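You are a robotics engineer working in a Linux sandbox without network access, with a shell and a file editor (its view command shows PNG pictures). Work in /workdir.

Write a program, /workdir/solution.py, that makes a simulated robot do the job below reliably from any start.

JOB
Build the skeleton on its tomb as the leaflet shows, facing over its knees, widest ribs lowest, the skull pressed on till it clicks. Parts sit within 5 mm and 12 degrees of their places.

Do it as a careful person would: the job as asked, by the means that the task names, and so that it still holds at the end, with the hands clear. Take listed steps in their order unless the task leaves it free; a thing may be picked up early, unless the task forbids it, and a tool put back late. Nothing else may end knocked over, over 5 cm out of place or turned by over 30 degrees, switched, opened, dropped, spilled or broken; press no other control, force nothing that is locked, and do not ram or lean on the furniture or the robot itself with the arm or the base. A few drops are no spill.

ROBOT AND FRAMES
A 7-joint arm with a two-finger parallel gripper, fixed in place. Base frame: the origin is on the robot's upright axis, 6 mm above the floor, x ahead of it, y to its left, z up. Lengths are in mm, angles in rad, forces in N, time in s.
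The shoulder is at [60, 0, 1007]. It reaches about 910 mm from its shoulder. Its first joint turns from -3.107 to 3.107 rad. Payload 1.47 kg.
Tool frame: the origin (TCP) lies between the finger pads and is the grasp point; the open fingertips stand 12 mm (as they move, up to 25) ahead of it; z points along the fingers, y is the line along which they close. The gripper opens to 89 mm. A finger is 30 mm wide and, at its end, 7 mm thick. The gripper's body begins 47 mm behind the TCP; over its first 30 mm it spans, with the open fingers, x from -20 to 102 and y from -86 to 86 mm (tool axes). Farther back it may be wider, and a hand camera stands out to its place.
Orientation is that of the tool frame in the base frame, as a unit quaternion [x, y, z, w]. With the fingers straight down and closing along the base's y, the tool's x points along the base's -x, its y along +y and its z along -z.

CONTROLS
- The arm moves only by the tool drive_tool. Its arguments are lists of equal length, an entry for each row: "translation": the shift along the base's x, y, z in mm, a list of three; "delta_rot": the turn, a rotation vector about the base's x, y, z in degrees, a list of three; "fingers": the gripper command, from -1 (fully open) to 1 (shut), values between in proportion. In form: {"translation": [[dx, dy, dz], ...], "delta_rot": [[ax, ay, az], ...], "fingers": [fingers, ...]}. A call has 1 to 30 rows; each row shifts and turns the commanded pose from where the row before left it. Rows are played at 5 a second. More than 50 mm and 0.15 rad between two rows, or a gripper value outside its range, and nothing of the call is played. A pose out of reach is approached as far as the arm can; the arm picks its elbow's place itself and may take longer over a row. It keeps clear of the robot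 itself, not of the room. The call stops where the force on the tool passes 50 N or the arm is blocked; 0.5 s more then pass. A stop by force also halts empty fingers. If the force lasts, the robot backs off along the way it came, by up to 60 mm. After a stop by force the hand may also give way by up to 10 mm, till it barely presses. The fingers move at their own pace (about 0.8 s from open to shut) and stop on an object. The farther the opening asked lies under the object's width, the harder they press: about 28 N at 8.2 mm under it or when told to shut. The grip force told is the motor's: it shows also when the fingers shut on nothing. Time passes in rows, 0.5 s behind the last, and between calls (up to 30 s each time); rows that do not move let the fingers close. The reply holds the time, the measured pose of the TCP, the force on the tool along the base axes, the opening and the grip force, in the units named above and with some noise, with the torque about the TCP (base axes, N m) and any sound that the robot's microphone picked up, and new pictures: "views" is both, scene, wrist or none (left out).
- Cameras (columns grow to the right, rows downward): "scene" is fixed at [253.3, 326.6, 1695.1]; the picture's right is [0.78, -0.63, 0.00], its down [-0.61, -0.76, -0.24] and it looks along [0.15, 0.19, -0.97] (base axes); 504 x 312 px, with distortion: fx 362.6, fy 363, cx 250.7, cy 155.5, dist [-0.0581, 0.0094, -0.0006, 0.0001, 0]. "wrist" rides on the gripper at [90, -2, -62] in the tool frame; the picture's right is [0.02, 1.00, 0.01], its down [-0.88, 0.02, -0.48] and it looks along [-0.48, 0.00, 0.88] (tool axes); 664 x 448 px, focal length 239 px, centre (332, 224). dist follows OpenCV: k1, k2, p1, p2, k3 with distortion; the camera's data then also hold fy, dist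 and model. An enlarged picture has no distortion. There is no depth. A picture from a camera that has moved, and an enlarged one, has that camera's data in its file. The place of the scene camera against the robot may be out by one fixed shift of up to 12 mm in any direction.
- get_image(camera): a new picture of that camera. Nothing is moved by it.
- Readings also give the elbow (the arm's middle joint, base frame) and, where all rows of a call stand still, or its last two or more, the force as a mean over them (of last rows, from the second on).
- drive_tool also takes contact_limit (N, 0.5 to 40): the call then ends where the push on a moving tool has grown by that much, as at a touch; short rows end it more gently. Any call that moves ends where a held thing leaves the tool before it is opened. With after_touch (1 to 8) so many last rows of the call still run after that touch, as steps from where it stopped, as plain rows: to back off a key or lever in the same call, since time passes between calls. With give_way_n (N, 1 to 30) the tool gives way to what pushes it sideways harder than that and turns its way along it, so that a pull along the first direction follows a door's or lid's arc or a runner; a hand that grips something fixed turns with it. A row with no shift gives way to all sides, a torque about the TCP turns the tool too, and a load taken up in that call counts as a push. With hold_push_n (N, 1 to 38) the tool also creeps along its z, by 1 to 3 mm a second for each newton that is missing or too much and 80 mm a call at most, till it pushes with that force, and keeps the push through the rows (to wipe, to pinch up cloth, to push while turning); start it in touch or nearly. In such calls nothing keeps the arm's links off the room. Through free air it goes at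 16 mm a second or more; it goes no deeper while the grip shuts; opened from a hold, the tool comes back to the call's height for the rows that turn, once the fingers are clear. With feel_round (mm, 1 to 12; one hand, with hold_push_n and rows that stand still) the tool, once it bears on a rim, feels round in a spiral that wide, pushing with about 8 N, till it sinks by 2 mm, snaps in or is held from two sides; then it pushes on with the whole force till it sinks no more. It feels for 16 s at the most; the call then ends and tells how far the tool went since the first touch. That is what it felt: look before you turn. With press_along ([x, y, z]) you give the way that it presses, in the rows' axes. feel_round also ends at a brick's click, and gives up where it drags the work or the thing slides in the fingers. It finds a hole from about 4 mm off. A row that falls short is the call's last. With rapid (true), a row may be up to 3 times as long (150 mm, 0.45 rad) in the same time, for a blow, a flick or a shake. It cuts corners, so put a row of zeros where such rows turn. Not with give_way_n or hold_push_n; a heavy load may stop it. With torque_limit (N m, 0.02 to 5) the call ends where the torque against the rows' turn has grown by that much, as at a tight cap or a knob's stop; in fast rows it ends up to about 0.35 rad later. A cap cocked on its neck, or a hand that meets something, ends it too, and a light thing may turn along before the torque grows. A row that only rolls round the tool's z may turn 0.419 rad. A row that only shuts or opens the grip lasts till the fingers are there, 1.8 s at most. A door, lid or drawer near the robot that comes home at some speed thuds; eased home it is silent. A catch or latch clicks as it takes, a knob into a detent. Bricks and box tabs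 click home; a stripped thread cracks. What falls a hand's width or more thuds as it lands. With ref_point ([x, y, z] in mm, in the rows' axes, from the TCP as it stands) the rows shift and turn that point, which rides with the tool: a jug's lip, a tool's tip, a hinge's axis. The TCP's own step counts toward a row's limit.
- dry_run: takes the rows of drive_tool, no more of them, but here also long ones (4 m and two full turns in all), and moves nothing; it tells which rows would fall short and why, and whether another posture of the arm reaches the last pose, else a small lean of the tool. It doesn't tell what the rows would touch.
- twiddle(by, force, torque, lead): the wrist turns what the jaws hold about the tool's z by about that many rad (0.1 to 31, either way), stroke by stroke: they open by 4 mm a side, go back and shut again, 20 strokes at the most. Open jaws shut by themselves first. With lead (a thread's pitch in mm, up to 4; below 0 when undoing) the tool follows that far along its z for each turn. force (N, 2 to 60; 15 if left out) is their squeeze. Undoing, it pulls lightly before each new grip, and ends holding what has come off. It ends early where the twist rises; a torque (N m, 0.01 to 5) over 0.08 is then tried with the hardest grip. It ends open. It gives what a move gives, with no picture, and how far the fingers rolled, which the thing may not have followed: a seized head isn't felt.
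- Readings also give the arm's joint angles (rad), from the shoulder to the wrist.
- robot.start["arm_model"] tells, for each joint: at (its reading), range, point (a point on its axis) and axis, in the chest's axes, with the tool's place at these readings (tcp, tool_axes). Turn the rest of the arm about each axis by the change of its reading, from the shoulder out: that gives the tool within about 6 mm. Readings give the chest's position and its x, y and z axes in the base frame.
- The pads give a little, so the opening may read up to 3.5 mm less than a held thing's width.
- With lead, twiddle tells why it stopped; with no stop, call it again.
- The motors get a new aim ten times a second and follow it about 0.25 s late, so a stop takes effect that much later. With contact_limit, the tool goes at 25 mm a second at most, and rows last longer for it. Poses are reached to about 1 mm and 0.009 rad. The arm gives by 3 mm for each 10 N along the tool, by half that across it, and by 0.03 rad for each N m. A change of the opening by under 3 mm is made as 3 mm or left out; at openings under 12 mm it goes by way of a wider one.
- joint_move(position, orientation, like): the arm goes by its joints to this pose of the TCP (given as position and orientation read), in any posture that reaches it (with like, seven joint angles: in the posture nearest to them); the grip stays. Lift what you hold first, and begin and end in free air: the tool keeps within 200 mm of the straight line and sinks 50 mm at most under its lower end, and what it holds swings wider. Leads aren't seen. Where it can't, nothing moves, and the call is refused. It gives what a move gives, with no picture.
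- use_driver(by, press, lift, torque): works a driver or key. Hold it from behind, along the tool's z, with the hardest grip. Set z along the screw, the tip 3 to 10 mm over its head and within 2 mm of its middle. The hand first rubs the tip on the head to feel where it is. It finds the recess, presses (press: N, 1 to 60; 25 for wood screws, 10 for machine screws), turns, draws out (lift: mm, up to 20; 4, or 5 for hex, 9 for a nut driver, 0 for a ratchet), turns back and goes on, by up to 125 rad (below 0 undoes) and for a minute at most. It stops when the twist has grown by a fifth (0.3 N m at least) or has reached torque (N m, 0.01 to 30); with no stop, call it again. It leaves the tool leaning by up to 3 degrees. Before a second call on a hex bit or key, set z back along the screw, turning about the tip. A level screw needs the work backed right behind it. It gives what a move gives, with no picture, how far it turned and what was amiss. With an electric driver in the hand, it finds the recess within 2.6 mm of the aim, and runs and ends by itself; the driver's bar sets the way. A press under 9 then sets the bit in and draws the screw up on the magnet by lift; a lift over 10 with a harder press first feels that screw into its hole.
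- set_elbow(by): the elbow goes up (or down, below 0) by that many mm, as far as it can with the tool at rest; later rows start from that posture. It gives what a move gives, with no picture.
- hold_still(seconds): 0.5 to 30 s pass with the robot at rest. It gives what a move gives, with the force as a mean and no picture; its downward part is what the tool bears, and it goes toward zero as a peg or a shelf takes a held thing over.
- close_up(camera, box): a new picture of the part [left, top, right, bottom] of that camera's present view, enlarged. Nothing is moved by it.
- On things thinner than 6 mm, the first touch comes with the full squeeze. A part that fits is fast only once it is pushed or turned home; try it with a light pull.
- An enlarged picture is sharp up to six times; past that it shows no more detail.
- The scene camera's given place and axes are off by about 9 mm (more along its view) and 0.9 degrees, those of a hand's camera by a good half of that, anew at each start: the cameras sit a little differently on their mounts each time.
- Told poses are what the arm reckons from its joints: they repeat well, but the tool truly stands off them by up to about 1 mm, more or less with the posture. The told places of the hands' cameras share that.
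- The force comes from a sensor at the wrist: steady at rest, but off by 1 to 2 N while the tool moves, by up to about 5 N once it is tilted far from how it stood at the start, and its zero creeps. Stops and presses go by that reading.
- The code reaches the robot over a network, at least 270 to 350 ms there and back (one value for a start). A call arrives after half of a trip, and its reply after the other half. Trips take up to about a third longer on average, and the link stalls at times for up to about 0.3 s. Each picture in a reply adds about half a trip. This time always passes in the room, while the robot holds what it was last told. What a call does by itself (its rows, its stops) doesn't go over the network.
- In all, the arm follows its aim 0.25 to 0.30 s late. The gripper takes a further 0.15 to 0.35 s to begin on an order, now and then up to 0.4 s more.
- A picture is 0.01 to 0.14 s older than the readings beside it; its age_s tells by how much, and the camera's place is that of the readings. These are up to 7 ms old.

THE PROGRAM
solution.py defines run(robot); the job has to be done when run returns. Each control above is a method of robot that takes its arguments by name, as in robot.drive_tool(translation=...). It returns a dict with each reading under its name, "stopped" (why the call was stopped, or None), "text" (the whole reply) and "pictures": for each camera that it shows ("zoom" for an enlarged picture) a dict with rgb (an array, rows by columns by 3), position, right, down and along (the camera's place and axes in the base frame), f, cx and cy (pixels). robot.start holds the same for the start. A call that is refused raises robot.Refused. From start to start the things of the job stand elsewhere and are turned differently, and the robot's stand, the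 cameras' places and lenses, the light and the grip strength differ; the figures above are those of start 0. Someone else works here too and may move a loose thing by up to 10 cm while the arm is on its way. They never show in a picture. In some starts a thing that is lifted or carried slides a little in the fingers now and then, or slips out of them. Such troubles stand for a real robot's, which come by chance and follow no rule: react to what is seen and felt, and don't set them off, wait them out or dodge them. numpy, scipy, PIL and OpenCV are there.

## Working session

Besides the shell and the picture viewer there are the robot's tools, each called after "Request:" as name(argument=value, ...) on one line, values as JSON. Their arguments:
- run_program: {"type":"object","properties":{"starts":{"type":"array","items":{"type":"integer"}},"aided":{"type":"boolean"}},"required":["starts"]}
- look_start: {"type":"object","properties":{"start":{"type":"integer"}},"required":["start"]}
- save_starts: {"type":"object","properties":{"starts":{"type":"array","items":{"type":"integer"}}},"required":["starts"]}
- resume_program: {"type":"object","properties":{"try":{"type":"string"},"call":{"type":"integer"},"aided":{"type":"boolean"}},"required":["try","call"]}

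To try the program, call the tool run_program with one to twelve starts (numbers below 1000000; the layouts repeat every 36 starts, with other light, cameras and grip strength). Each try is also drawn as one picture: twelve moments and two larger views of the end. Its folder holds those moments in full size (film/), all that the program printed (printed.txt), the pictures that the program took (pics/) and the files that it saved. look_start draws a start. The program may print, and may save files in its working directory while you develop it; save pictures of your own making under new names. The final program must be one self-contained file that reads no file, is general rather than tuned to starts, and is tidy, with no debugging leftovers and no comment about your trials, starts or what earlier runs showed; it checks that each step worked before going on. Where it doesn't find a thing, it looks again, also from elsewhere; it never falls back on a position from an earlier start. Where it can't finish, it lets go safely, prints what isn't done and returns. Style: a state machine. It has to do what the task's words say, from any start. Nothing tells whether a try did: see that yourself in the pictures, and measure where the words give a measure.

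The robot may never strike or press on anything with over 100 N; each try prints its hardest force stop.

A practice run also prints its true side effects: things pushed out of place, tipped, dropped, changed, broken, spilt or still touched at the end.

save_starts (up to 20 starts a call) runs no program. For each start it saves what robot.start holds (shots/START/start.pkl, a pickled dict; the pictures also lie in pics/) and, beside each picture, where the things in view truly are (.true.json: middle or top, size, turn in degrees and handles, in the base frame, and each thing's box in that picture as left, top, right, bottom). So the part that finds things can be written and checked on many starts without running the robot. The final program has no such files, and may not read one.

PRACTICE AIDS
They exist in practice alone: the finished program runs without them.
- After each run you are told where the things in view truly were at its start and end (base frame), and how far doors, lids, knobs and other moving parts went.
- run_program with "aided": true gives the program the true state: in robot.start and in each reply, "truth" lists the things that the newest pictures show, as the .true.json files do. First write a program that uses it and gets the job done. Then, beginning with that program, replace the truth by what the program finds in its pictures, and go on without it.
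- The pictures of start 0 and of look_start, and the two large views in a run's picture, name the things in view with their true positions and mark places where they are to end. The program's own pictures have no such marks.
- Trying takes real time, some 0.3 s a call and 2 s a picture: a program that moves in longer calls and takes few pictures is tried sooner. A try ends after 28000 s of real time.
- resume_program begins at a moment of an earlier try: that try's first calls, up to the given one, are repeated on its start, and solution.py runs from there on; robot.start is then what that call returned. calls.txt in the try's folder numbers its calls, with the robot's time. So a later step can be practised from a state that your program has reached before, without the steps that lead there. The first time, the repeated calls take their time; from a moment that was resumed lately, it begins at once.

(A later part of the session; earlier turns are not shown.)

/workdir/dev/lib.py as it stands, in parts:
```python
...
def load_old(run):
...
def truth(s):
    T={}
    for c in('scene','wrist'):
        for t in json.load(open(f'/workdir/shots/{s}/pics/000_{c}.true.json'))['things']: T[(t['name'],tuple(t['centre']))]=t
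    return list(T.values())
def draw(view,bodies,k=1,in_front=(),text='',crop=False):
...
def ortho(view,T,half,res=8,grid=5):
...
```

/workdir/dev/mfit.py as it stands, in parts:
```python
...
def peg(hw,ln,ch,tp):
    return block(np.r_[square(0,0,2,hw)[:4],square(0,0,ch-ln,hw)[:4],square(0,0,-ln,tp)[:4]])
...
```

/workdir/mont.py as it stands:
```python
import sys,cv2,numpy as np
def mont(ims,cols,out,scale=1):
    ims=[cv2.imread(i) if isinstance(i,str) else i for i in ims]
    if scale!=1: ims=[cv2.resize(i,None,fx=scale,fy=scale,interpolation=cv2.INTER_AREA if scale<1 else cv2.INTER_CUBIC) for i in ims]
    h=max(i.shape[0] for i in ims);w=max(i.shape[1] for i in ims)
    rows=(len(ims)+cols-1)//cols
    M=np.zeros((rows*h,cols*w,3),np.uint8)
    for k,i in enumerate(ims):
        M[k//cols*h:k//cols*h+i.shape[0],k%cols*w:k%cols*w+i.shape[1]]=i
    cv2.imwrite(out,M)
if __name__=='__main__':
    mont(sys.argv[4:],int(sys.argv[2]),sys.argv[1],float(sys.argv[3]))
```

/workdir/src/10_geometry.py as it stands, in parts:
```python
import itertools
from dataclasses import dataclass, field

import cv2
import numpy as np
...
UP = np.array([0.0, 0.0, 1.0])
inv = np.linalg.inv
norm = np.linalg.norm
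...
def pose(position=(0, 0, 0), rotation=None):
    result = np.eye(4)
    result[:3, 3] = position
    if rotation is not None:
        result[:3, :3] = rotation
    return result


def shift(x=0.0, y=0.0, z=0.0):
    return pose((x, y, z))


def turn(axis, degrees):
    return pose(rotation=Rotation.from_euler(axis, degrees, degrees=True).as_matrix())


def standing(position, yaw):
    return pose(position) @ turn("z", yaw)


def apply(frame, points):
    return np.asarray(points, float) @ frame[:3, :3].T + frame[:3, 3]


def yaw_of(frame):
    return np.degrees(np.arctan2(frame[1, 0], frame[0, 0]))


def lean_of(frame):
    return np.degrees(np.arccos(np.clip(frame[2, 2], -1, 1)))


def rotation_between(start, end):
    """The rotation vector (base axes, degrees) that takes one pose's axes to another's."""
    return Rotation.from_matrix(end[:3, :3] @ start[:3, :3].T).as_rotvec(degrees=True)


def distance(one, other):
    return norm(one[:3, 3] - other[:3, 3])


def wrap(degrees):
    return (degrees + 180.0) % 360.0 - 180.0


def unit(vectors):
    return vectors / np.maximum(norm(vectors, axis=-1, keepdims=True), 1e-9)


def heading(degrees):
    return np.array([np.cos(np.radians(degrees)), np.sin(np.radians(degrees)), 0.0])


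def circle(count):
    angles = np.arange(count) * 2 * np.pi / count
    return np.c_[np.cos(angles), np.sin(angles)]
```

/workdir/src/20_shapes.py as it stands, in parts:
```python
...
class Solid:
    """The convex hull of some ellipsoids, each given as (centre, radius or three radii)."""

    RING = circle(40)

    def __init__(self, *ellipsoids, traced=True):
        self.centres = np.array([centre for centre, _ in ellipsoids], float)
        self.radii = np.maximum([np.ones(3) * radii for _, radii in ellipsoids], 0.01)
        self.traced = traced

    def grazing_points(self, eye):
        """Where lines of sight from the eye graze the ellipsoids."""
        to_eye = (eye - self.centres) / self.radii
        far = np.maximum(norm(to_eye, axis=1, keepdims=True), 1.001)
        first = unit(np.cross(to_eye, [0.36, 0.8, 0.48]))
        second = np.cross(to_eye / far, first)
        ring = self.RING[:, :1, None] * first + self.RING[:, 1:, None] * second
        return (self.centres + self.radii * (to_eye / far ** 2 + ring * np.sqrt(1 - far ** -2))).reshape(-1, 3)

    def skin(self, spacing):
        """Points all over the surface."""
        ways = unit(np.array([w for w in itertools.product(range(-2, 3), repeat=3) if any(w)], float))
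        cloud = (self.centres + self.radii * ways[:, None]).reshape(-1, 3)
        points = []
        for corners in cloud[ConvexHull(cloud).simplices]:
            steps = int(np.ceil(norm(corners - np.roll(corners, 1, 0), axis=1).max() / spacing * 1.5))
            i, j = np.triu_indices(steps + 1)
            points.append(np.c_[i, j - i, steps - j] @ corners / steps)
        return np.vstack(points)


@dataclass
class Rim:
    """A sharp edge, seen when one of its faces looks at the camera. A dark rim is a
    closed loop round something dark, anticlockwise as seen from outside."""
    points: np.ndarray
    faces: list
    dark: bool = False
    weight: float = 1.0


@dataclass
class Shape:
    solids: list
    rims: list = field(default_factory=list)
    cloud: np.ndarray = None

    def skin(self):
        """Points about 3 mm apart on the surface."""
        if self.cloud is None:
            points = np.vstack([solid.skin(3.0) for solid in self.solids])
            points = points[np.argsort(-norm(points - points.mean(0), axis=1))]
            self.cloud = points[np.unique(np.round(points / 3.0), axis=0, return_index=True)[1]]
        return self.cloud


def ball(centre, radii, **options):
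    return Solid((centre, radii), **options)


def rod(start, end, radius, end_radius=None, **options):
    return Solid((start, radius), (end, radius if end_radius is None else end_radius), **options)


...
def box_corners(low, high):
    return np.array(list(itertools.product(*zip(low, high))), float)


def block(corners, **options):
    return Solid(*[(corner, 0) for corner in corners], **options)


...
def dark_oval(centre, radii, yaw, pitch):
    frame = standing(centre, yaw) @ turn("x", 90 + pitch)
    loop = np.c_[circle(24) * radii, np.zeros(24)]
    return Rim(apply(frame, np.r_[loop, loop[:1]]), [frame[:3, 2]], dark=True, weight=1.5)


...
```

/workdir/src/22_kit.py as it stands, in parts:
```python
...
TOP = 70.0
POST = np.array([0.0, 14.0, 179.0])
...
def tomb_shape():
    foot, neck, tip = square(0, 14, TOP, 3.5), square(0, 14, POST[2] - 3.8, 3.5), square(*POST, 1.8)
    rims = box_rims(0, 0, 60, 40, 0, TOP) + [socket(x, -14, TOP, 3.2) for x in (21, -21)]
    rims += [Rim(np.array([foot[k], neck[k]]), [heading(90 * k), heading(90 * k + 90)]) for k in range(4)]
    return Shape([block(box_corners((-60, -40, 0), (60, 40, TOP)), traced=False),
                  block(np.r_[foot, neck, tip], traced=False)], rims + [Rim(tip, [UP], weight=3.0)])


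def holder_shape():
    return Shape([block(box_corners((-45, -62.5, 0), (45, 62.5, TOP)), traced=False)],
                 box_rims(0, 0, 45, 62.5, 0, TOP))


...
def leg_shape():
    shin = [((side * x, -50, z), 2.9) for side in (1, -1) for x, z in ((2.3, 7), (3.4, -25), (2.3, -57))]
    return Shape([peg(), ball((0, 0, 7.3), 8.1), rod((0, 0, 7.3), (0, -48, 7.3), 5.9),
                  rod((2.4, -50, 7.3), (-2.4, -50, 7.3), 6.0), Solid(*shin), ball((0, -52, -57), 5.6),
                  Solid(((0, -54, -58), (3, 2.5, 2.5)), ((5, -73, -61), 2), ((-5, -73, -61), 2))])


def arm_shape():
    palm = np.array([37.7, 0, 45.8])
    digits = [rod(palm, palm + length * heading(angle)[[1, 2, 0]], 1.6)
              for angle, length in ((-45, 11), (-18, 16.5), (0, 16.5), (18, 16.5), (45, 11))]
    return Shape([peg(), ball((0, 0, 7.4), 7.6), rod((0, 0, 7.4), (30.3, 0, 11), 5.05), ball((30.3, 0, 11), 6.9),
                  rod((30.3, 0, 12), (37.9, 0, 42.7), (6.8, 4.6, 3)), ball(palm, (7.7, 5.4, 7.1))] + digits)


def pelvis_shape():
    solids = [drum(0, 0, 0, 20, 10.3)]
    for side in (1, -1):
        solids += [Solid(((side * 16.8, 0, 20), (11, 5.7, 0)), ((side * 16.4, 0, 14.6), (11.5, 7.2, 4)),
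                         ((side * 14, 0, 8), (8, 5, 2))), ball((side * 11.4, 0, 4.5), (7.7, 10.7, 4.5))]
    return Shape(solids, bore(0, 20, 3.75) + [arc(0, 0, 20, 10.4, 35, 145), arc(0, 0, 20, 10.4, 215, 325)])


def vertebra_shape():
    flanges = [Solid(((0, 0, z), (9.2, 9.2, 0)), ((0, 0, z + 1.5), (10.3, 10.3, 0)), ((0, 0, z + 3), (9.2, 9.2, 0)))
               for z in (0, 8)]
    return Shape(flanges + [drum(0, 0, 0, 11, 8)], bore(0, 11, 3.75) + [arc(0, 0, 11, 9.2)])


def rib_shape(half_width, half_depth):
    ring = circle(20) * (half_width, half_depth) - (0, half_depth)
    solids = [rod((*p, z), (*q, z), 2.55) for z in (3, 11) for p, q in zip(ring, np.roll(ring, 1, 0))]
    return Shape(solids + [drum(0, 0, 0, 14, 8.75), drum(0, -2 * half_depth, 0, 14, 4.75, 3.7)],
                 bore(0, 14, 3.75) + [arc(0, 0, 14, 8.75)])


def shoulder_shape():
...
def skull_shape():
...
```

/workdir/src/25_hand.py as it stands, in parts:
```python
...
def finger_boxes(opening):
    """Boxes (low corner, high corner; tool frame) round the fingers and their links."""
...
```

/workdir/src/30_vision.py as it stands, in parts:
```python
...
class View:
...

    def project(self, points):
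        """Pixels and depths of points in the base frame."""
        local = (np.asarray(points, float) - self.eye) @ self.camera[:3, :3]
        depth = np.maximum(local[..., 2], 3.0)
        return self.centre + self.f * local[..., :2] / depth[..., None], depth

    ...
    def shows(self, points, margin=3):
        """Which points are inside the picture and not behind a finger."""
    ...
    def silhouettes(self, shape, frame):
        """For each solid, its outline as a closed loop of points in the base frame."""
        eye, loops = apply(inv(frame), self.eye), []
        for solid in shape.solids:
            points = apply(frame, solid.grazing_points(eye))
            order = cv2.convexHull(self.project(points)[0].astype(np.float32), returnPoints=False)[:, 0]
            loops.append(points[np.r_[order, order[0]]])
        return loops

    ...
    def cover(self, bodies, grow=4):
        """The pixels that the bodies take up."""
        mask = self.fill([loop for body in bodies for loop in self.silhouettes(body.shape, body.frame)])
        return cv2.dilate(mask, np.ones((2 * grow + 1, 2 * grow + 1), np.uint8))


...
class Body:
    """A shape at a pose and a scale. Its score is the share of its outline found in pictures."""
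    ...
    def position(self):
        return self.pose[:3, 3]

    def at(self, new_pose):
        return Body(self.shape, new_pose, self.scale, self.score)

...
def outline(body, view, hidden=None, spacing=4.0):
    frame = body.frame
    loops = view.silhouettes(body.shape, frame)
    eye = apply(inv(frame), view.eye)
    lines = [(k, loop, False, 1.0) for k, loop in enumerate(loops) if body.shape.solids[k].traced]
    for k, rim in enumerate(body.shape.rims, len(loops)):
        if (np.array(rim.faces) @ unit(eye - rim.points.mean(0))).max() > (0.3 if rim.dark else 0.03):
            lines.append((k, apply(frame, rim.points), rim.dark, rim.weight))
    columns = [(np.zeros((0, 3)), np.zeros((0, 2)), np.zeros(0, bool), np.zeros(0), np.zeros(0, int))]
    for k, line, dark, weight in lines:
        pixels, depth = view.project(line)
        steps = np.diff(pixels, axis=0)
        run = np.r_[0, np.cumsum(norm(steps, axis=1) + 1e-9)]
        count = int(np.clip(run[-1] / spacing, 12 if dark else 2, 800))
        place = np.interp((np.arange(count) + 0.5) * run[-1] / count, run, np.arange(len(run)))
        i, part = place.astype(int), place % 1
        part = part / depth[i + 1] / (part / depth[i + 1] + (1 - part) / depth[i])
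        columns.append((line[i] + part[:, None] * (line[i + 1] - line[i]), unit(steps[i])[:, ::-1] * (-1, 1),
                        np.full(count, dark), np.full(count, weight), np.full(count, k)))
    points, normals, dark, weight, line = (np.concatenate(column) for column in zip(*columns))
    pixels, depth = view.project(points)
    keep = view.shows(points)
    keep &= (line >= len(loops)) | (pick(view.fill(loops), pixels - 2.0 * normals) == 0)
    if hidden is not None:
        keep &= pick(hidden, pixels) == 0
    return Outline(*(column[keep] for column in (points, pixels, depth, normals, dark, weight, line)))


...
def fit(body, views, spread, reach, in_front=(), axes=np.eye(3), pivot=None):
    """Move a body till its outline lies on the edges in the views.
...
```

View /workdir/tmp/m.png

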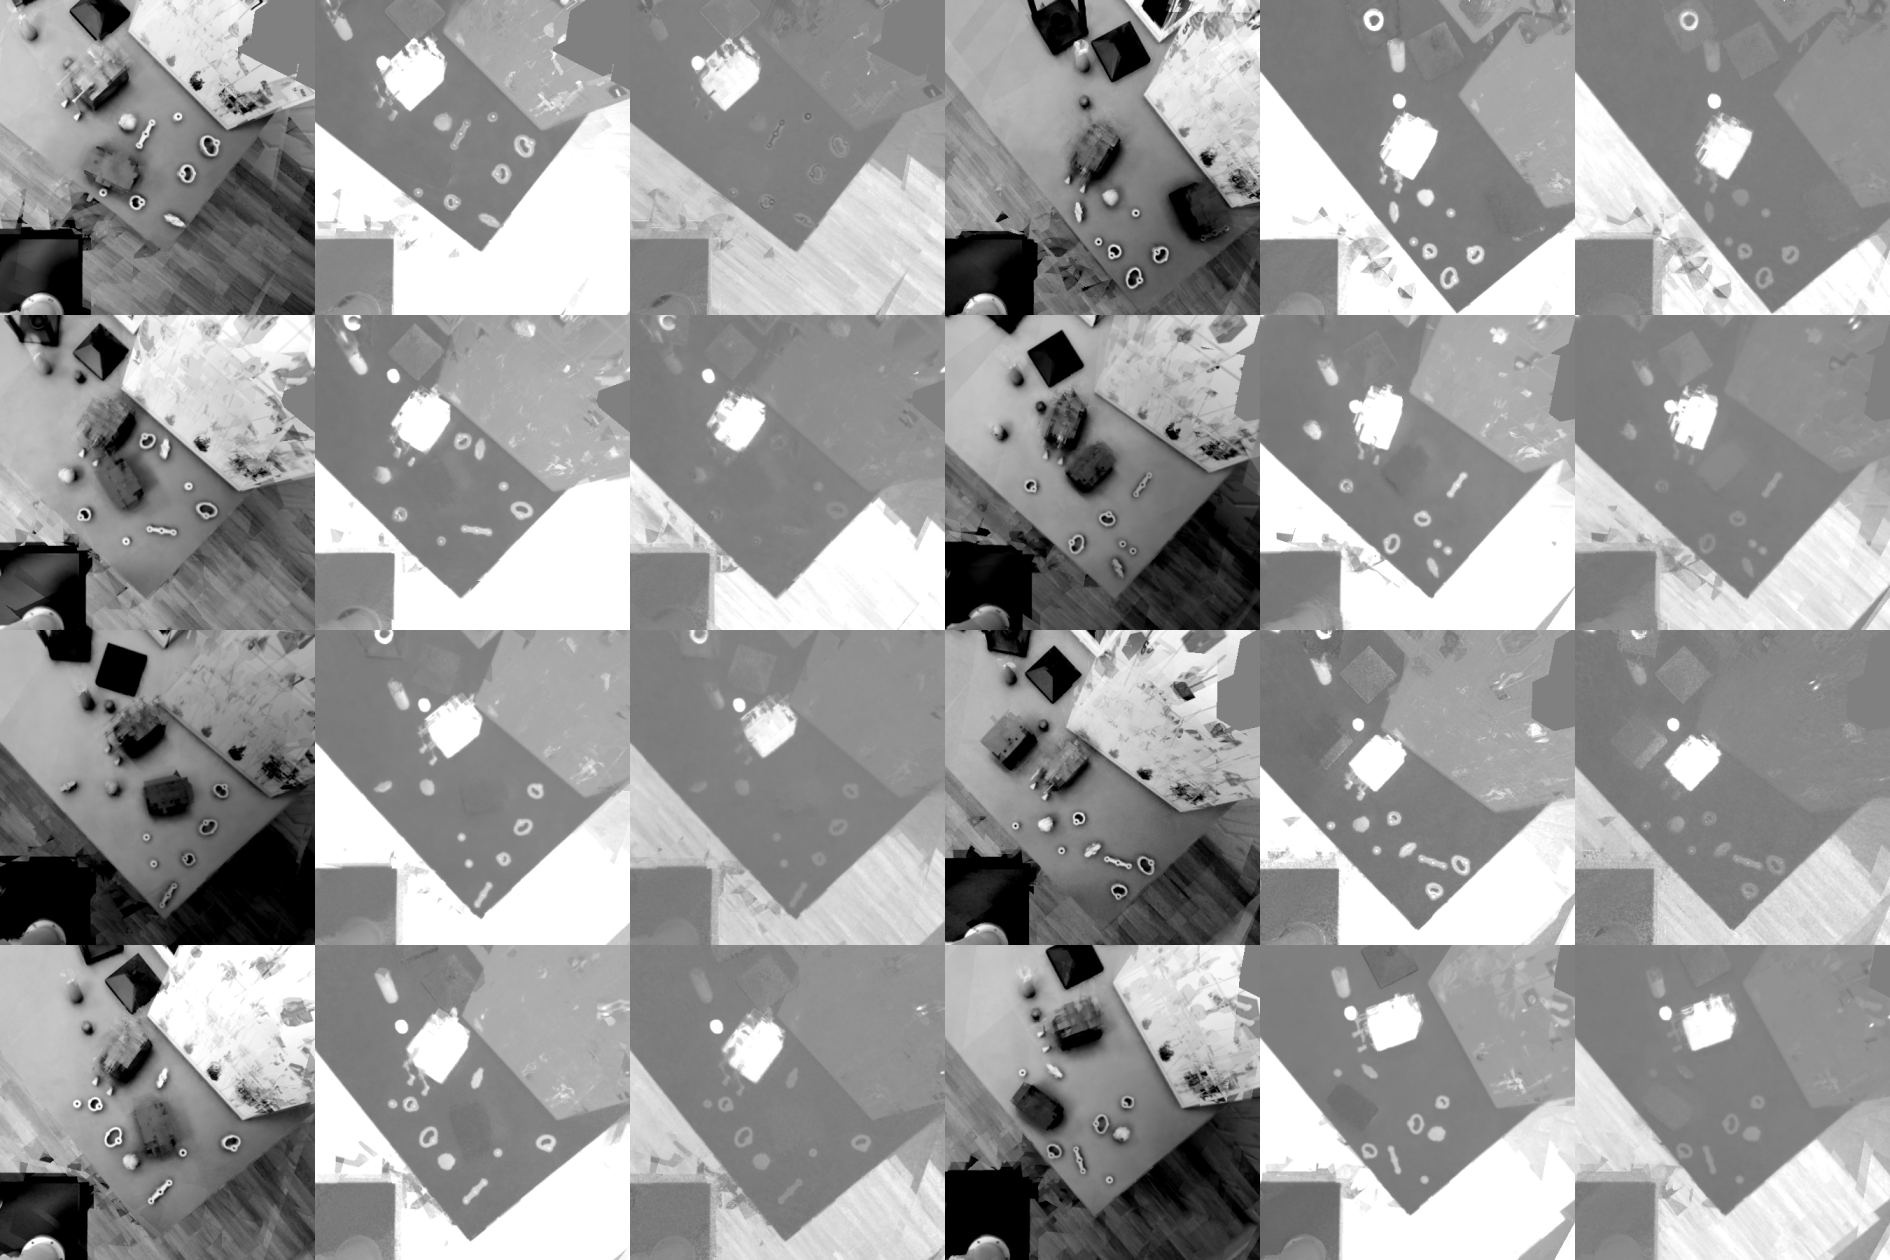

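```bash
cd /workdir && cat >> src/22_kit.py <<'EOF'
@dataclass(eq=False)
class Kind:
    """A kind of bone."""
    name: str
    shape: Shape
    holds: list                    # (a point between the pads, the line they close along, a cost)
    best_seen_from: tuple          # where the camera should be while the bone is held
    symmetries: tuple = (0,)       # the turns about z after which it looks the same
    tumbles_about: str = "z"       # fallen over, it lies with one of these axes level or upright
    pegged: bool = False

    def attitudes(self, fallen):
        """Turns that cover the ways in which it may lie."""
        tips = [np.eye(4)]
        if fallen:
            tips += [turn("x", angle) for angle in (90, 180, 270)] + [turn("y", angle) for angle in (90, 270)]
            if self.tumbles_about == "any":
                tips += [turn("x", lean) @ turn("z", angle) for lean in range(25, 180, 26) for angle in range(0, 360, 30)]
            elif self.tumbles_about == "z":
                tips += [turn("x", 90) @ turn("z", angle) for angle in range(45, 360, 90)]
            else:
                tips += [turn(self.tumbles_about, angle) for angle in range(0, 360, 15) if angle % 90]
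        return [turn("z", yaw) @ tip for tip in tips
                for yaw in range(0, 360 if fallen else 360 // len(self.symmetries), 15)]


X, Y = np.eye(3)[:2]


def rib_kind(name, half_width, half_depth):
    return Kind(name, rib_shape(half_width, half_depth),
                [((0, -half_depth, 9), X, 0), ((0, -half_depth, 9), Y, 0.3)], UP)


def skull_holds():
    lines = [unit(np.array(line, float)) for line in itertools.product((1, 0, -1), repeat=3) if line > (0, 0, 0)]
    return [((0, -0.4, 27), line, 1 - np.abs(line).max()) for line in lines if abs(line[2]) < 0.9]


TOMB, HOLDER = tomb_shape(), holder_shape()
LEG = Kind("leg", leg_shape(), [((0, -27, 7.3), X, 0), ((0, -50, -17), Y, 4), ((0, -50, -17), X, 4)],
           (0, 1, 1), tumbles_about="x", pegged=True)
ARM = Kind("arm", arm_shape(), [((34, 0, 27), Y, 0), ((34, 0, 27), (0.97, 0, -0.24), 3), ((17, 0, 9.4), Y, 4)],
           (-1, 0, 1), tumbles_about="y", pegged=True)
PELVIS = Kind("pelvis", pelvis_shape(), [((0, 0, 14), Y, 0), ((0, 0, 16), X, 1)], UP, (0, 180), "x")
VERTEBRA = Kind("vertebra", vertebra_shape(), [((0, 0, 9), heading(angle), 0) for angle in range(0, 180, 30)],
                UP, (0, 90, 180, 270))
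WIDE_RIBS = rib_kind("wide ribs", 26.3, 17.0)
MIDDLE_RIBS = rib_kind("middle ribs", 21.3, 15.5)
NARROW_RIBS = rib_kind("narrow ribs", 16.3, 14.0)
SHOULDERS = Kind("shoulder bone", shoulder_shape(), [((0, 0, 8), Y, 0)], UP, (0, 180), "x")
SKULL = Kind("skull", skull_shape(), skull_holds(), (0, -1, 0.8), tumbles_about="any")

# The leaflet's steps: each bone and its place on the tomb.
STEPS = [(LEG, standing((21, -14, TOP), 0)), (LEG, standing((-21, -14, TOP), 0))]
STEPS += [(kind, shift(0, POST[1], TOP + height)) for kind, height in (
    (PELVIS, 0), (VERTEBRA, 20), (VERTEBRA, 31), (WIDE_RIBS, 42), (MIDDLE_RIBS, 56), (NARROW_RIBS, 70),
    (SHOULDERS, 84), (SKULL, 97))]
STEPS += [(ARM, standing((34, POST[1], TOP + 97), 0)), (ARM, standing((-34, POST[1], TOP + 97), 180))]

HOLDER_SOCKETS = [(24, -44.5, TOP), (-24, -44.5, TOP), (-25.2, 0.5, TOP), (-25.2, 44.5, TOP)]


EOF
cat > src/35_search.py <<'EOF'
# ---------------------------------------------------------------- finding things in pictures

def camera_correction(views):
    """How the camera truly sits against its told pose: the pose that makes the lines of
    sight to the same features in different views meet."""
    sift = cv2.SIFT_create(1500, contrastThreshold=0.02, enable_precise_upscale=True)
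    found = [sift.detectAndCompute(cv2.cvtColor(view.rgb, cv2.COLOR_RGB2GRAY), None) for view in views]
    rays = [view.rays([key.pt for key in keys]) @ view.camera[:3, :3] for view, (keys, _) in zip(views, found)]
    cameras, sights, blur = [], [], []
    for i, j in itertools.combinations(range(len(views)), 2):
        for best, second in cv2.BFMatcher().knnMatch(found[i][1], found[j][1], k=2):
            if best.distance < 0.72 * second.distance and norm(views[i].eye - views[j].eye) > 30:
                cameras.append((views[i].camera, views[j].camera))
                sights.append((rays[i][best.queryIdx], rays[j][best.trainIdx]))
                blur.append(np.hypot(found[i][0][best.queryIdx].size, found[j][0][best.trainIdx].size))
    cameras, sights = np.array(cameras), np.array(sights)
    weight = 1 / (0.4 + 40 * np.array(blur) / views[0].f)

    def correction(state):
        return pose(state[3:], Rotation.from_rotvec(state[:3] / 1000).as_matrix())

    def misses(state):
        """In mrad."""
        true = cameras @ correction(state)
        ways = np.einsum("nkij,nkj->nki", true[..., :3, :3], sights)
        normals = np.cross(np.diff(true[..., :3, 3], axis=1), ways)
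        return 1000 * (normals[:, 0] * ways[:, 1]).sum(1) / norm(normals, axis=(1, 2))

    state = np.zeros(6)
    for limit, softness in ((40, 6), (10, 2), (4, 0.6)):
        kept = np.abs(misses(state)) < limit
        state = least_squares(lambda s: np.r_[(misses(s) * weight)[kept], s / 100], state,
                              loss="cauchy", f_scale=softness).x
    return correction(state)


def tints(view):
    """Brightness, yellowness and redness of each pixel, as logarithms against the table, which
    is the bluest large surface. Not a number where the fingers are."""
    logs = np.log(cv2.GaussianBlur(view.rgb.astype(np.float32), (0, 0), 0.9) + 4)
    result = logs @ np.array([[1 / 3, 1 / 3, 1 / 3], [0.5, 0.5, -1], [1, -1, 0]], np.float32).T
    fingers = Shape([block(box_corners(*box)) for box in finger_boxes(view.opening)])
    result[view.cover([Body(fingers, view.tool, 1.0)]) > 0] = np.nan
    sample = result[::3, ::3].reshape(-1, 3)
    sample = sample[(sample[:, 0] > np.nanpercentile(sample[:, 0], 80) - 0.9) & (sample[:, 0] < np.log(240))]
    return result - np.median(sample[sample[:, 1] < np.percentile(sample[:, 1], 10) + 0.045], axis=0)


def ramp(values, low, high):
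    return np.clip((values - low) / (high - low), 0, 1)


def ivory(view):
    """How much each pixel looks like bone, from 0 to 1."""
    bright, yellow, red = np.moveaxis(tints(view), 2, 0)
    glare = ramp(view.rgb.max(2), 225.0, 245.0) * ramp(bright, 0.2, 0.35)
    return (np.maximum(ramp(yellow, 0.04, 0.11), glare) * ramp(red, 0.19, 0.13)
            * ramp(bright, -1.1, -0.7)).astype(np.float32)


def bare_table(view):
    """The pixels that show the table: smooth patches of its colour, not dark throughout."""
    tint = np.nan_to_num(tints(view), nan=-3.0)
    bright, yellow, red = np.moveaxis(cv2.blur(tint, (3, 3)), 2, 0)
    smooth = np.hypot(*np.gradient(bright)) < 0.045
    patches, _ = ndimage.label(smooth & (np.abs(yellow) < 0.035) & (np.abs(red) < 0.035))
    lit = np.bincount(patches[bright > -0.3], minlength=patches.max() + 1) > 300
    return (lit[patches] & (patches > 0)).astype(np.float32)


class Chart:
    """A square grid on a level, onto which pictures are laid."""

    def __init__(self, middle, half, grain):
        self.middle, self.grain = np.array(middle, float), grain
        self.half = int(half / grain)
        self.size = 2 * self.half + 1
        self.grid = self.points(np.dstack(np.meshgrid(*[np.arange(self.size)] * 2)))

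    def points(self, cells):
        flat = (np.asarray(cells, float) - self.half) * self.grain
        return self.middle + np.concatenate([flat, np.zeros_like(flat[..., :1])], -1)

    def cells(self, points):
        return (np.asarray(points) - self.middle)[..., :2] / self.grain + self.half

    def lay(self, view, image, above=0.0):
        pixels = view.project(self.grid + above * UP)[0].astype(np.float32)
        return cv2.remap(image, pixels, None, cv2.INTER_LINEAR, borderValue=(np.nan,) * 3)

    def peak(self, values):
        return self.grid[np.unravel_index(values.argmax(), values.shape)]

    def distances(self, points):
        """For each cell, how far it is from the nearest of the points, seen from above."""
        empty = np.ones((self.size, self.size), bool)
        x, y = np.clip(np.round(self.cells(points)), 0, self.size - 1).astype(int).T
        empty[y, x] = False
        return ndimage.distance_transform_edt(empty) * self.grain


def known_mean(layers):
    """The mean over the layers that hold a number; a cell that few of them know counts less."""
    return np.nansum(layers, 0) / np.maximum(np.isfinite(layers).sum(0), len(layers) / 2).astype(np.float32)


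def table_level(views, middle):
    """The height at which the views agree best about the table's outline."""
    chart = Chart(middle, 450, 4.0)
    floors = [ramp(tints(view)[..., 1], 0.1, 0.3) for view in views]

    def discord(above):
        layers = np.array([chart.lay(view, floor, above) for view, floor in zip(views, floors)])
        mean = known_mean(layers)
        rim = ndimage.distance_transform_edt(~ndimage.binary_opening(mean < 0.02, iterations=4)) < 10
        return np.nansum((layers - mean)[:, rim] ** 2) / rim.sum()

    return middle[2] + min(np.arange(-40.0, 41.0, 4.0), key=discord)


def find_box(shape, wooden, views, middle, scales):
    """Find the tomb or the holder by the rectangle of its top; middle is a point on the table."""
    chart = Chart(middle, 450, 2.5)
    half = shape.solids[0].centres.max(0)[:2] / chart.grain
    features, guesses = [tints(view) for view in views], []
    for scale in scales:
        layers = np.array([chart.lay(view, tint, TOP * scale) for view, tint in zip(views, features)])
        slope = (np.gradient(layers, axis=2) + 1j * np.gradient(layers, axis=1)) ** 2
        edges = known_mean(slope.sum(3) / (np.abs(slope).sum(3) + 0.03 ** 2))
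        wood = cv2.blur(known_mean(ramp(layers[..., 2], 0.1, 0.2)), (25, 25))
        maps = np.dstack([edges.real, edges.imag, wood > 0.5 if wooden else wood < 0.15]).astype(np.float32)
        x, y = np.round(half * scale).astype(int)
        for yaw in range(0, 180, 4):
            warp = cv2.getRotationMatrix2D((chart.half, chart.half), yaw, 1.0)
            turned = cv2.warpAffine(maps, warp, maps.shape[:2])
            across = turned[..., :2] @ heading(2 * yaw)[:2].astype(np.float32)
            ends = np.sqrt(np.maximum(cv2.blur(across, (2, 2 * y)), 0))
            sides = np.sqrt(np.maximum(cv2.blur(-across, (2 * x, 2)), 0))
            score = turned[..., 2] * sum(np.roll(ends, way * x, 1) + np.roll(sides, way * y, 0) for way in (1, -1))
            _, best, _, cell = cv2.minMaxLoc(score)
            place = chart.points(cv2.invertAffineTransform(warp) @ (*cell, 1))
            guesses.append(Body(shape, standing(place, yaw), scale, best))
    fits = [fit(guess.at(guess.pose @ turn("z", back)), views, (4, 4, 5, 0, 0, 4, 0.03), 6.0)
            for guess in distinct(guesses, 3, 15, 20) for back in (0, 180)]
    return max(fits, key=lambda body: body.score)


def distinct(bodies, count, apart, angle):
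    """The bodies with the best scores, leaving out those that lie much like a better one."""
    kept = []
    for body in sorted(bodies, key=lambda body: -body.score):
        if all(distance(body.pose, other.pose) > apart or norm(rotation_between(body.pose, other.pose)) > angle
               for other in kept):
            kept.append(body)
        if len(kept) == count:
            break
    return kept


def likeness(body, views, chart, layers, slack):
    """Slide a body over the charted views by up to slack cells, to where bone colour fills it best."""
    size = chart.size - 2 * slack
    score = 0

    def paint(view, loops):
        mask = np.zeros((size, size), np.uint8)
        for loop in loops:
            cast = view.eye + (loop - view.eye) * (chart.middle[2] - view.eye[2]) / (loop[:, 2:] - view.eye[2])
            cv2.fillConvexPoly(mask, cv2.convexHull(np.round(chart.cells(cast) - slack).astype(np.int32)), 1)
        return mask

    frame = body.frame
    for view, layer in zip(views, layers):
        eye = apply(inv(frame), view.eye)
        whole = paint(view, [apply(frame, points) for points in body.shape.grazing_points(eye)])
        dark = paint(view, [apply(frame, rim.points) for rim in body.shape.rims if rim.dark and rim.faces_eye(eye)])
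        round_it = cv2.dilate(whole, np.ones((7, 7), np.uint8)) - whole
        pattern = (whole > dark) / max(whole.sum() - dark.sum(), 1) - (round_it + 2.0 * dark) / (round_it + 2 * dark).sum()
        score = score + cv2.matchTemplate(layer, pattern.astype(np.float32), cv2.TM_CCORR) / len(views)
    _, best, _, cell = cv2.minMaxLoc(score)
    return Body(body.shape, shift(*(np.array(cell) - slack) * chart.grain) @ body.pose, body.scale, best)


def recognise(kind, views, spot, scale, fallen):
    """The best fit of a kind of bone that lies on the table near a spot."""
    chart = Chart(spot + 8 * UP, 100, 1.0)
    layers = [np.nan_to_num(chart.lay(view, view.ivory), nan=0.3) for view in views]
    skin, guesses = kind.shape.skin() * scale, []
    for attitude in kind.attitudes(fallen):
        points = apply(attitude, skin)
        resting = pose(spot - (*points[:, :2].mean(0), points[:, 2].min())) @ attitude
        guesses.append(likeness(Body(kind.shape, resting, scale), views, chart, layers, 36))
    guesses = distinct(guesses, 10 if fallen else 5, 6, 20)
    spread = (4, 4, 2, 15, 15, 15, 0) if fallen else (4, 4, 0.7, 0, 0, 15, 0)
    fits = [fit(guess, views, spread, 5.0, pivot=guess.skin().mean(0))
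            for guess in guesses if guess.score > max(0.35, guesses[0].score - 0.15)]
    if not fits:
        return Body(kind.shape, guesses[0].pose, scale)
    best = max(fits, key=lambda body: body.score)
    best = fit(best, views, spread, 2.0, pivot=best.skin().mean(0))
    best.like = guesses[0].score
    return best


EOF
python3 - <<'EOF'
p='/workdir/src/20_shapes.py';s=open(p).read()
a=s.index('    RING = circle(40)\n');s=s.replace('    RING = circle(40)\n\n','')
a=s.index('    def grazing_points');b=s.index('    def skin(self, spacing)')
s=s[:a]+s[b:]
s=s.replace('''    weight: float = 1.0

''','''    weight: float = 1.0

    def faces_eye(self, eye):
        return (np.array(self.faces) @ unit(eye - self.points.mean(0))).max() > (0.3 if self.dark else 0.03)

''')
a=s.index('@dataclass\nclass Shape');b=s.index('    def skin(self):')
s=s[:a]+'''class Shape:
    """A union of solids, with its sharp edges."""

    RING = circle(40)

    def __init__(self, solids, rims=()):
        self.solids, self.rims, self.cloud = solids, rims, None
        self.centres = np.vstack([solid.centres for solid in solids])[:, None]
        self.radii = np.vstack([solid.radii for solid in solids])[:, None]
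        self.ends = np.cumsum([len(solid.centres) for solid in solids])[:-1] * len(self.RING)

    def grazing_points(self, eye):
        """For each solid, where lines of sight from the eye graze its ellipsoids."""
        to_eye = (eye - self.centres) / self.radii
        far = np.maximum(norm(to_eye, axis=2, keepdims=True), 1.001)
        first = unit(np.cross(to_eye, [0.36, 0.8, 0.48]))
        ring = self.RING[:, :1] * first + self.RING[:, 1:] * np.cross(to_eye / far, first)
        points = self.centres + self.radii * (to_eye / far ** 2 + ring * np.sqrt(1 - far ** -2))
        return np.split(points.reshape(-1, 3), self.ends)

'''+s[b:]
open(p,'w').write(s)
p='/workdir/src/30_vision.py';s=open(p).read()
s=s.replace('''        for solid in shape.solids:
            points = apply(frame, solid.grazing_points(eye))
''','''        for grazed in shape.grazing_points(eye):
            points = apply(frame, grazed)
''')
s=s.replace('''if (np.array(rim.faces) @ unit(eye - rim.points.mean(0))).max() > (0.3 if rim.dark else 0.03):''','if rim.faces_eye(eye):')
s=s.replace('''    def project(self''','''    @cached_property
    def ivory(self):
        return ivory(self)

    def project(self''')
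open(p,'w').write(s)
p='/workdir/src/10_geometry.py';s=open(p).read()
s=s.replace('from dataclasses import dataclass, field\n','from dataclasses import dataclass\nfrom functools import cached_property\n')
open(p,'w').write(s)
EOF
cat > dev/d1.py <<'EOF'
from lib import *
RUNS={0:'010_start0',1:'010_start1',2:'010_start2',**{s:f'014_start{s}' for s in(3,8,12,15,18,23)}}
for s,r in RUNS.items():
    V=[v for v in load_old(r) if v.tag=='cal'];T={t['name']:t for v in V for t in v.truth};z=T['stone tomb']['foot_top_z'][0]
    t0=time.time();m=np.array([400,420,740.]);m[2]=table_level(V,m);t1=time.time()
    tb=find_box(TOMB,False,V,m,np.arange(.88,1.13,.04));t2=time.time();z0=m[2];m[2]=tb.position[2]
    h=find_box(HOLDER,True,V,m,[tb.scale]);t3=time.time()
    t=T['stone tomb'];u=T['limb holder']
    print(s,z0-z,tb.position-[*t['centre'][:2],z],round(wrap(yaw_of(tb.pose)-t['yaw']),1),round(tb.scale-t['size'][2]/179,3),round(tb.score,2),'|',h.position-[*u['centre'][:2],z],round(wrap(yaw_of(h.pose)-u['yaw']),1),round(h.scale-tb.scale,3),round(h.score,2),np.diff([t0,t1,t2,t3]))
EOF
cd dev; python3 d1.py
```

```text
0 -2.0 [ 0.42  0.16 -1.05] 0.2 0.001 0.91 | [ 0.41 -0.39 -1.  ] -179.9 -0.0 0.85 [0.42 2.01 0.78]
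1 5.0 [-0.43 -0.73  0.22] 0.5 0.001 0.87 | [-0.29 -0.46 -0.06] -0.3 0.0 0.9 [0.42 2.07 0.78]
2 6.0 [ 0.46  0.13 -0.81] 0.1 0.003 0.82 | [ 0.74  0.12 -0.51] -179.8 -0.001 0.87 [0.41 1.96 0.75]
3 0.0 [0.98 0.77 0.03] -0.3 -0.004 0.89 | [-17.42 -25.74  -0.44] -179.8 0.004 0.47 [0.4  1.99 0.78]
8 3.0 [-0.22 -0.32 -0.16] 0.4 -0.001 0.89 | [-0.17  0.41 -0.3 ] 0.3 0.001 0.82 [0.42 1.89 0.79]
12 -2.0 [-0.37 -0.03 -0.6 ] 0.0 -0.002 0.88 | [ 0.4   0.08 -0.54] 179.8 0.001 0.85 [0.41 1.89 0.74]
15 2.0 [-0.    0.17 -0.28] 0.1 0.002 0.89 | [ 0.93  0.67 -0.39] 179.6 0.001 0.88 [0.44 1.93 0.72]
18 -2.0 [-0.46  0.06 -0.76] -0.6 -0.003 0.86 | [ 0.5   0.51 -1.04] 0.3 0.001 0.86 [0.39 1.86 0.73]
23 2.0 [-0.59  0.01  0.17] -0.2 -0.002 0.91 | [12.19 19.21  2.38] 89.6 -0.035 0.49 [0.38 1.81 0.68]/workdir/src/35_search.py:129: RuntimeWarning: invalid value encountered in divide
  edges = known_mean(slope.sum(3) / (np.abs(slope).sum(3) + 0.03 ** 2))
```

```bash
cd /workdir && python3 - <<'EOF'
p='/workdir/src/35_search.py';s=open(p).read()
s=s.replace('''known_mean(slope.sum(3) / (np.abs(slope).sum(3) + 0.03 ** 2))''','''known_mean(slope.sum(3) * (np.abs(slope).sum(3) + 0.03 ** 2) ** -1)''')
s=s.replace('''        wood = cv2.blur(known_mean(ramp(layers[..., 2], 0.1, 0.2)), (25, 25))
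        maps = np.dstack([edges.real, edges.imag, wood > 0.5 if wooden else wood < 0.15]).astype(np.float32)''','''        wood = known_mean(ramp(layers[..., 2], 0.05, 0.15))
        maps = np.dstack([edges.real, edges.imag, wood if wooden else 1 - wood]).astype(np.float32)''')
s=s.replace('''            score = turned[..., 2] * sum(np.roll(ends, way * x, 1) + np.roll(sides, way * y, 0) for way in (1, -1))
''','''            score = sum(np.roll(ends, way * x, 1) + np.roll(sides, way * y, 0) for way in (1, -1))
            score *= cv2.blur(turned[..., 2], (2 * x, 2 * y))
''')
open(p,'w').write(s)
EOF
cd dev; python3 d1.py | cut -d'|' -f2
cat > d2.py <<'EOF'
from lib import *
N={'pelvis':PELVIS,'vertebra':VERTEBRA,'wide rib ring':WIDE_RIBS,'middle rib ring':MIDDLE_RIBS,'narrow rib ring':NARROW_RIBS,'shoulder bone':SHOULDERS,'skull':SKULL}
ims=[]
for s in (3,8,12,15,18,23):
    V=load_old(f'014_start{s}');T={t['name']:t for v in V for t in v.truth};z=T['stone tomb']['foot_top_z'][0];sc=T['stone tomb']['size'][2]/179
    for v in V[8:]:
        t=v.truth[0]
        if t['name'] not in N and 'candle' not in t['name']: continue
        if not v.shows(np.array(t['centre'])+np.c_[circle(8)*15,np.zeros(8)]).all(): continue
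        t0=time.time();R={n:recognise(k,[v],np.array([*t['centre'][:2],z])+[8,-8,0],sc,False) for n,k in N.items()}
        o=sorted(R,key=lambda n:-R[n].score*getattr(R[n],'like',0));b=R[o[0]];f=lambda n:f"{n[:5]} {R[n].score:.2f}/{getattr(R[n],'like',0):.2f}"
        p=360/len(N[o[0]].symmetries);e=(yaw_of(b.pose)-t['yaw']+p/2)%p-p/2
        if o[0]!=t['name'] or abs(e)>1.5 or b.score<.75 or R[o[1]].score*getattr(R[o[1]],'like',0)>.5*b.score*b.like:
            print(s,t['name'][:6],f(o[0]),f(o[1]),round(e,1),round(time.time()-t0,1));ims.append(draw(v,[b],crop=True,text=f'{s}'))
mont(ims,8,'/workdir/tmp/m.png',.7)
EOF
python3 d2.py
```

```text
 [ 0.41 -0.39 -1.  ] -179.9 -0.0 0.85 [0.37 1.79 0.68]
 [-0.29 -0.46 -0.06] -0.3 0.0 0.9 [0.36 1.74 0.7 ]
 [ 0.74  0.12 -0.51] -179.8 -0.001 0.87 [0.37 1.83 0.69]
 [ 0.78  1.29 -0.1 ] 0.2 0.002 0.81 [0.38 1.75 0.68]
 [-0.17  0.41 -0.3 ] 0.3 0.001 0.82 [0.38 1.74 0.7 ]
 [ 0.4   0.08 -0.54] 179.8 0.001 0.85 [0.37 1.76 0.66]
 [ 0.93  0.67 -0.39] 179.6 0.001 0.88 [0.37 1.81 0.68]
 [ 0.5   0.51 -1.04] 0.3 0.001 0.86 [0.37 1.8  0.74]
 [-0.44 -0.39 -0.13] 179.8 0.002 0.86 [0.38 1.81 0.7 ]
3 should shoul 0.99/0.38 verte 0.63/0.48 0.2 0.5
3 batter skull 0.32/0.65 narro 0.21/0.43 -159.5 0.8
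8 verteb verte 0.84/0.79 pelvi 0.15/0.38 -14.1 0.4
8 wide r wide  0.96/0.71 verte 0.73/0.49 0.1 1.1
8 should shoul 0.95/0.49 verte 0.64/0.44 -0.2 0.4
8 verteb verte 0.91/0.71 pelvi 0.22/0.52 -14.3 0.6
8 batter skull 0.22/0.60 middl 0.25/0.35 35.0 0.9
12 middle middl 0.96/0.78 verte 0.74/0.53 -0.0 1.2
12 should shoul 0.98/0.66 verte 0.65/0.49 -0.1 0.5
12 wide r wide  0.90/0.77 verte 0.79/0.46 0.3 1.2
12 batter skull 0.22/0.58 pelvi 0.15/0.37 7.5 0.5
15 narrow narro 0.95/0.75 verte 0.75/0.54 0.5 0.9
15 should shoul 1.00/0.55 verte 0.72/0.42 -0.5 0.5
15 wide r wide  0.90/0.74 verte 0.77/0.44 0.5 1.3
15 batter skull 0.30/0.62 narro 0.28/0.38 26.6 0.7
18 verteb pelvi 0.00/0.00 verte 0.00/0.00 20.0 0.3
18 batter skull 0.26/0.63 pelvi 0.28/0.35 156.9 0.6
23 middle middl 0.95/0.77 verte 0.72/0.55 -0.2 1.2
23 batter skull 0.26/0.58 pelvi 0.00/0.00 145.8 0.4
23 verteb verte 0.72/0.77 pelvi 0.00/0.00 0.4 0.4
23 middle middl 0.94/0.75 verte 0.73/0.49 -0.0 1.2
23 narrow narro 0.96/0.73 verte 0.75/0.47 -0.4 1.1
23 skull skull 0.78/0.93 middl 0.26/0.40 4.4 1.0
23 batter skull 0.31/0.61 pelvi 0.00/0.00 -4.0 0.4
```

View /workdir/tmp/m.png

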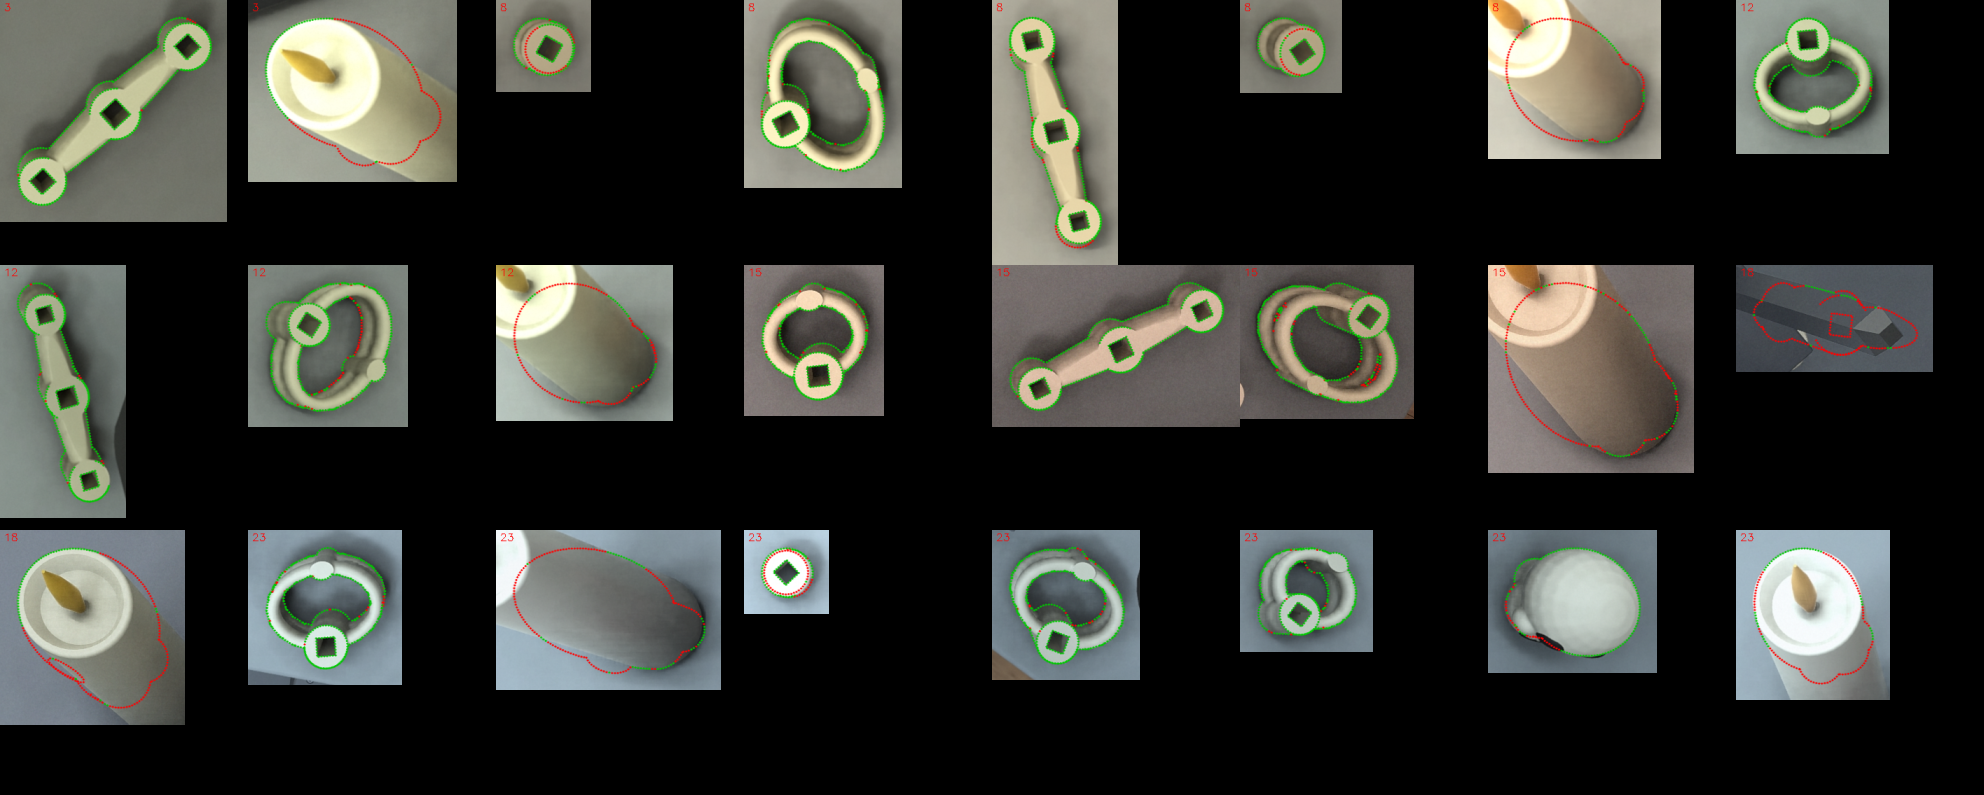

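```bash
cd /workdir && python3 - <<'EOF'
p='/workdir/src/20_shapes.py';s=open(p).read()
s=s.replace('''    weight: float = 1.0

    def faces''','''    weight: float = 1.0
    painted: bool = False

    def faces''').replace('dark=True, weight=1.5)','dark=True, weight=1.5, painted=True)')
open(p,'w').write(s)
p='/workdir/src/35_search.py';s=open(p).read()
s=s.replace('if rim.dark and rim.faces_eye','if rim.painted and rim.faces_eye')
open(p,'w').write(s)
EOF
cd dev; cat > m4.py <<'EOF'
from mfit import *
V=load_old('012_start5');W=load_old('009_start5');ims=[]
def m_leg(hw,ln,ch,tp,hy,hz,hr,tr,tz,tk,ky,kz,kx,kr,sx,s2,sr,sy,sb,ay,az,ar,fy,fz,fx,fr,gy,gz,gx,gr):
    S=[peg(hw,ln,ch,tp),ball((0,hy,hz),hr),rod((0,0,tz),(0,ky+2,tk),tr),ball((0,ay,az),ar),rod((kx,ky,kz),(-kx,ky,kz),kr)]
    S.append(Solid(*[((s*x,y,z),r) for s in(1,-1) for x,y,z,r in((gx,gy,gz,gr),(fx,fy,fz,fr))]))
    S.append(Solid(*[((s*x,y,z),sr) for s in(1,-1) for x,y,z in((sx,sy,kz),(s2,sb,az))]))
    return Shape(S)
P_leg=dict(hw=3,ln=14,ch=2,tp=2.3,hy=0,hz=7.3,hr=8.1,tr=5.9,tz=7.3,tk=7.3,ky=-50,kz=7.3,kx=2.4,kr=6,sx=3,s2=3,sr=2.9,sy=-50,sb=-52,ay=-52,az=-57,ar=5.6,fy=-73,fz=-61,fx=5,fr=2,gy=-54,gz=-58,gx=2,gr=2)
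def m_arm(hw,ln,ch,tp,hx,hz,hr,ur,ex,ez,er,fa,fb,wx,wz,wa,px,pz,pa,pb,pc,fr,x0,z0,x1,z1,x2,z2,x3,z3,x4,z4,rz):
    S=[peg(hw,ln,ch,tp),ball((hx,0,hz),hr),rod((hx,0,hz),(ex,0,ez),ur),ball((ex,0,ez),er),Solid(*[((x+s*a,0,z),fb) for s in(1,-1) for x,z,a in((ex+.7,ez+3,fa),(wx,wz,wa))]),ball((px,0,pz),(pa,pb,pc))]
    for x,z in((x0,z0),(x1,z1),(x2,z2),(x3,z3),(x4,z4)): S.append(rod((px,0,rz),(x,0,z),fr))
    return Shape(S)
P_arm=dict(hw=3,ln=14,ch=2,tp=2.3,hx=0,hz=7.4,hr=7.6,ur=5,ex=30.3,ez=11,er=6.9,fa=2.3,fb=4.55,wx=37.3,wz=40,wa=2.3,px=38,pz=46,pa=7.5,pb=5.4,pc=7,fr=1.9,x0=28,z0=55,x1=33,z1=62,x2=39,z2=64,x3=44,z3=62,x4=47,z4=55,rz=46)
F=[3,3,3,4,4,4,0];G={}
for k,tag,c in((LEG,'leg',[412,417]),(ARM,'arm',[394,236]),(SKULL,'skull',[138,454])):
    vs=[v for v in V if v.tag==tag];t=time.time()
    if tag=='leg': vs=[vs[i] for i in(0,1,3)]
    b=recognise(k,vs[:3],np.array([*c,740.]),1.0,True);print(tag,b.score,getattr(b,'like',0),lean_of(b.pose),time.time()-t)
    G[tag]=dict(pose=b.pose,scale=1.0,views=vs,spread=F)
    ims+=[draw(v,[b],1.2,crop=True) for v in vs[:3]]
    if tag!='skull': ims.append(ortho(vs[1],b.pose@(shift(0,-35,-25)@turn('z',90) if tag=='leg' else shift(20,0,30))@turn('x',90),(50,50),6))
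pickle.dump({k:g['pose'] for k,g in G.items()},open('/workdir/tmp/g.pkl','wb'))
mont(ims,4,'/workdir/tmp/m.png',.8)
EOF
python3 m4.py
```

```text
leg 0.5993275146222089 0.7708016633987427 92.3673203822461 3.171157121658325
arm 0.8014347370756403 0.5493663549423218 72.42921884982836 3.633500814437866
skull 0.7038472690076532 0.7911289930343628 141.3316555014089 9.022996664047241
```

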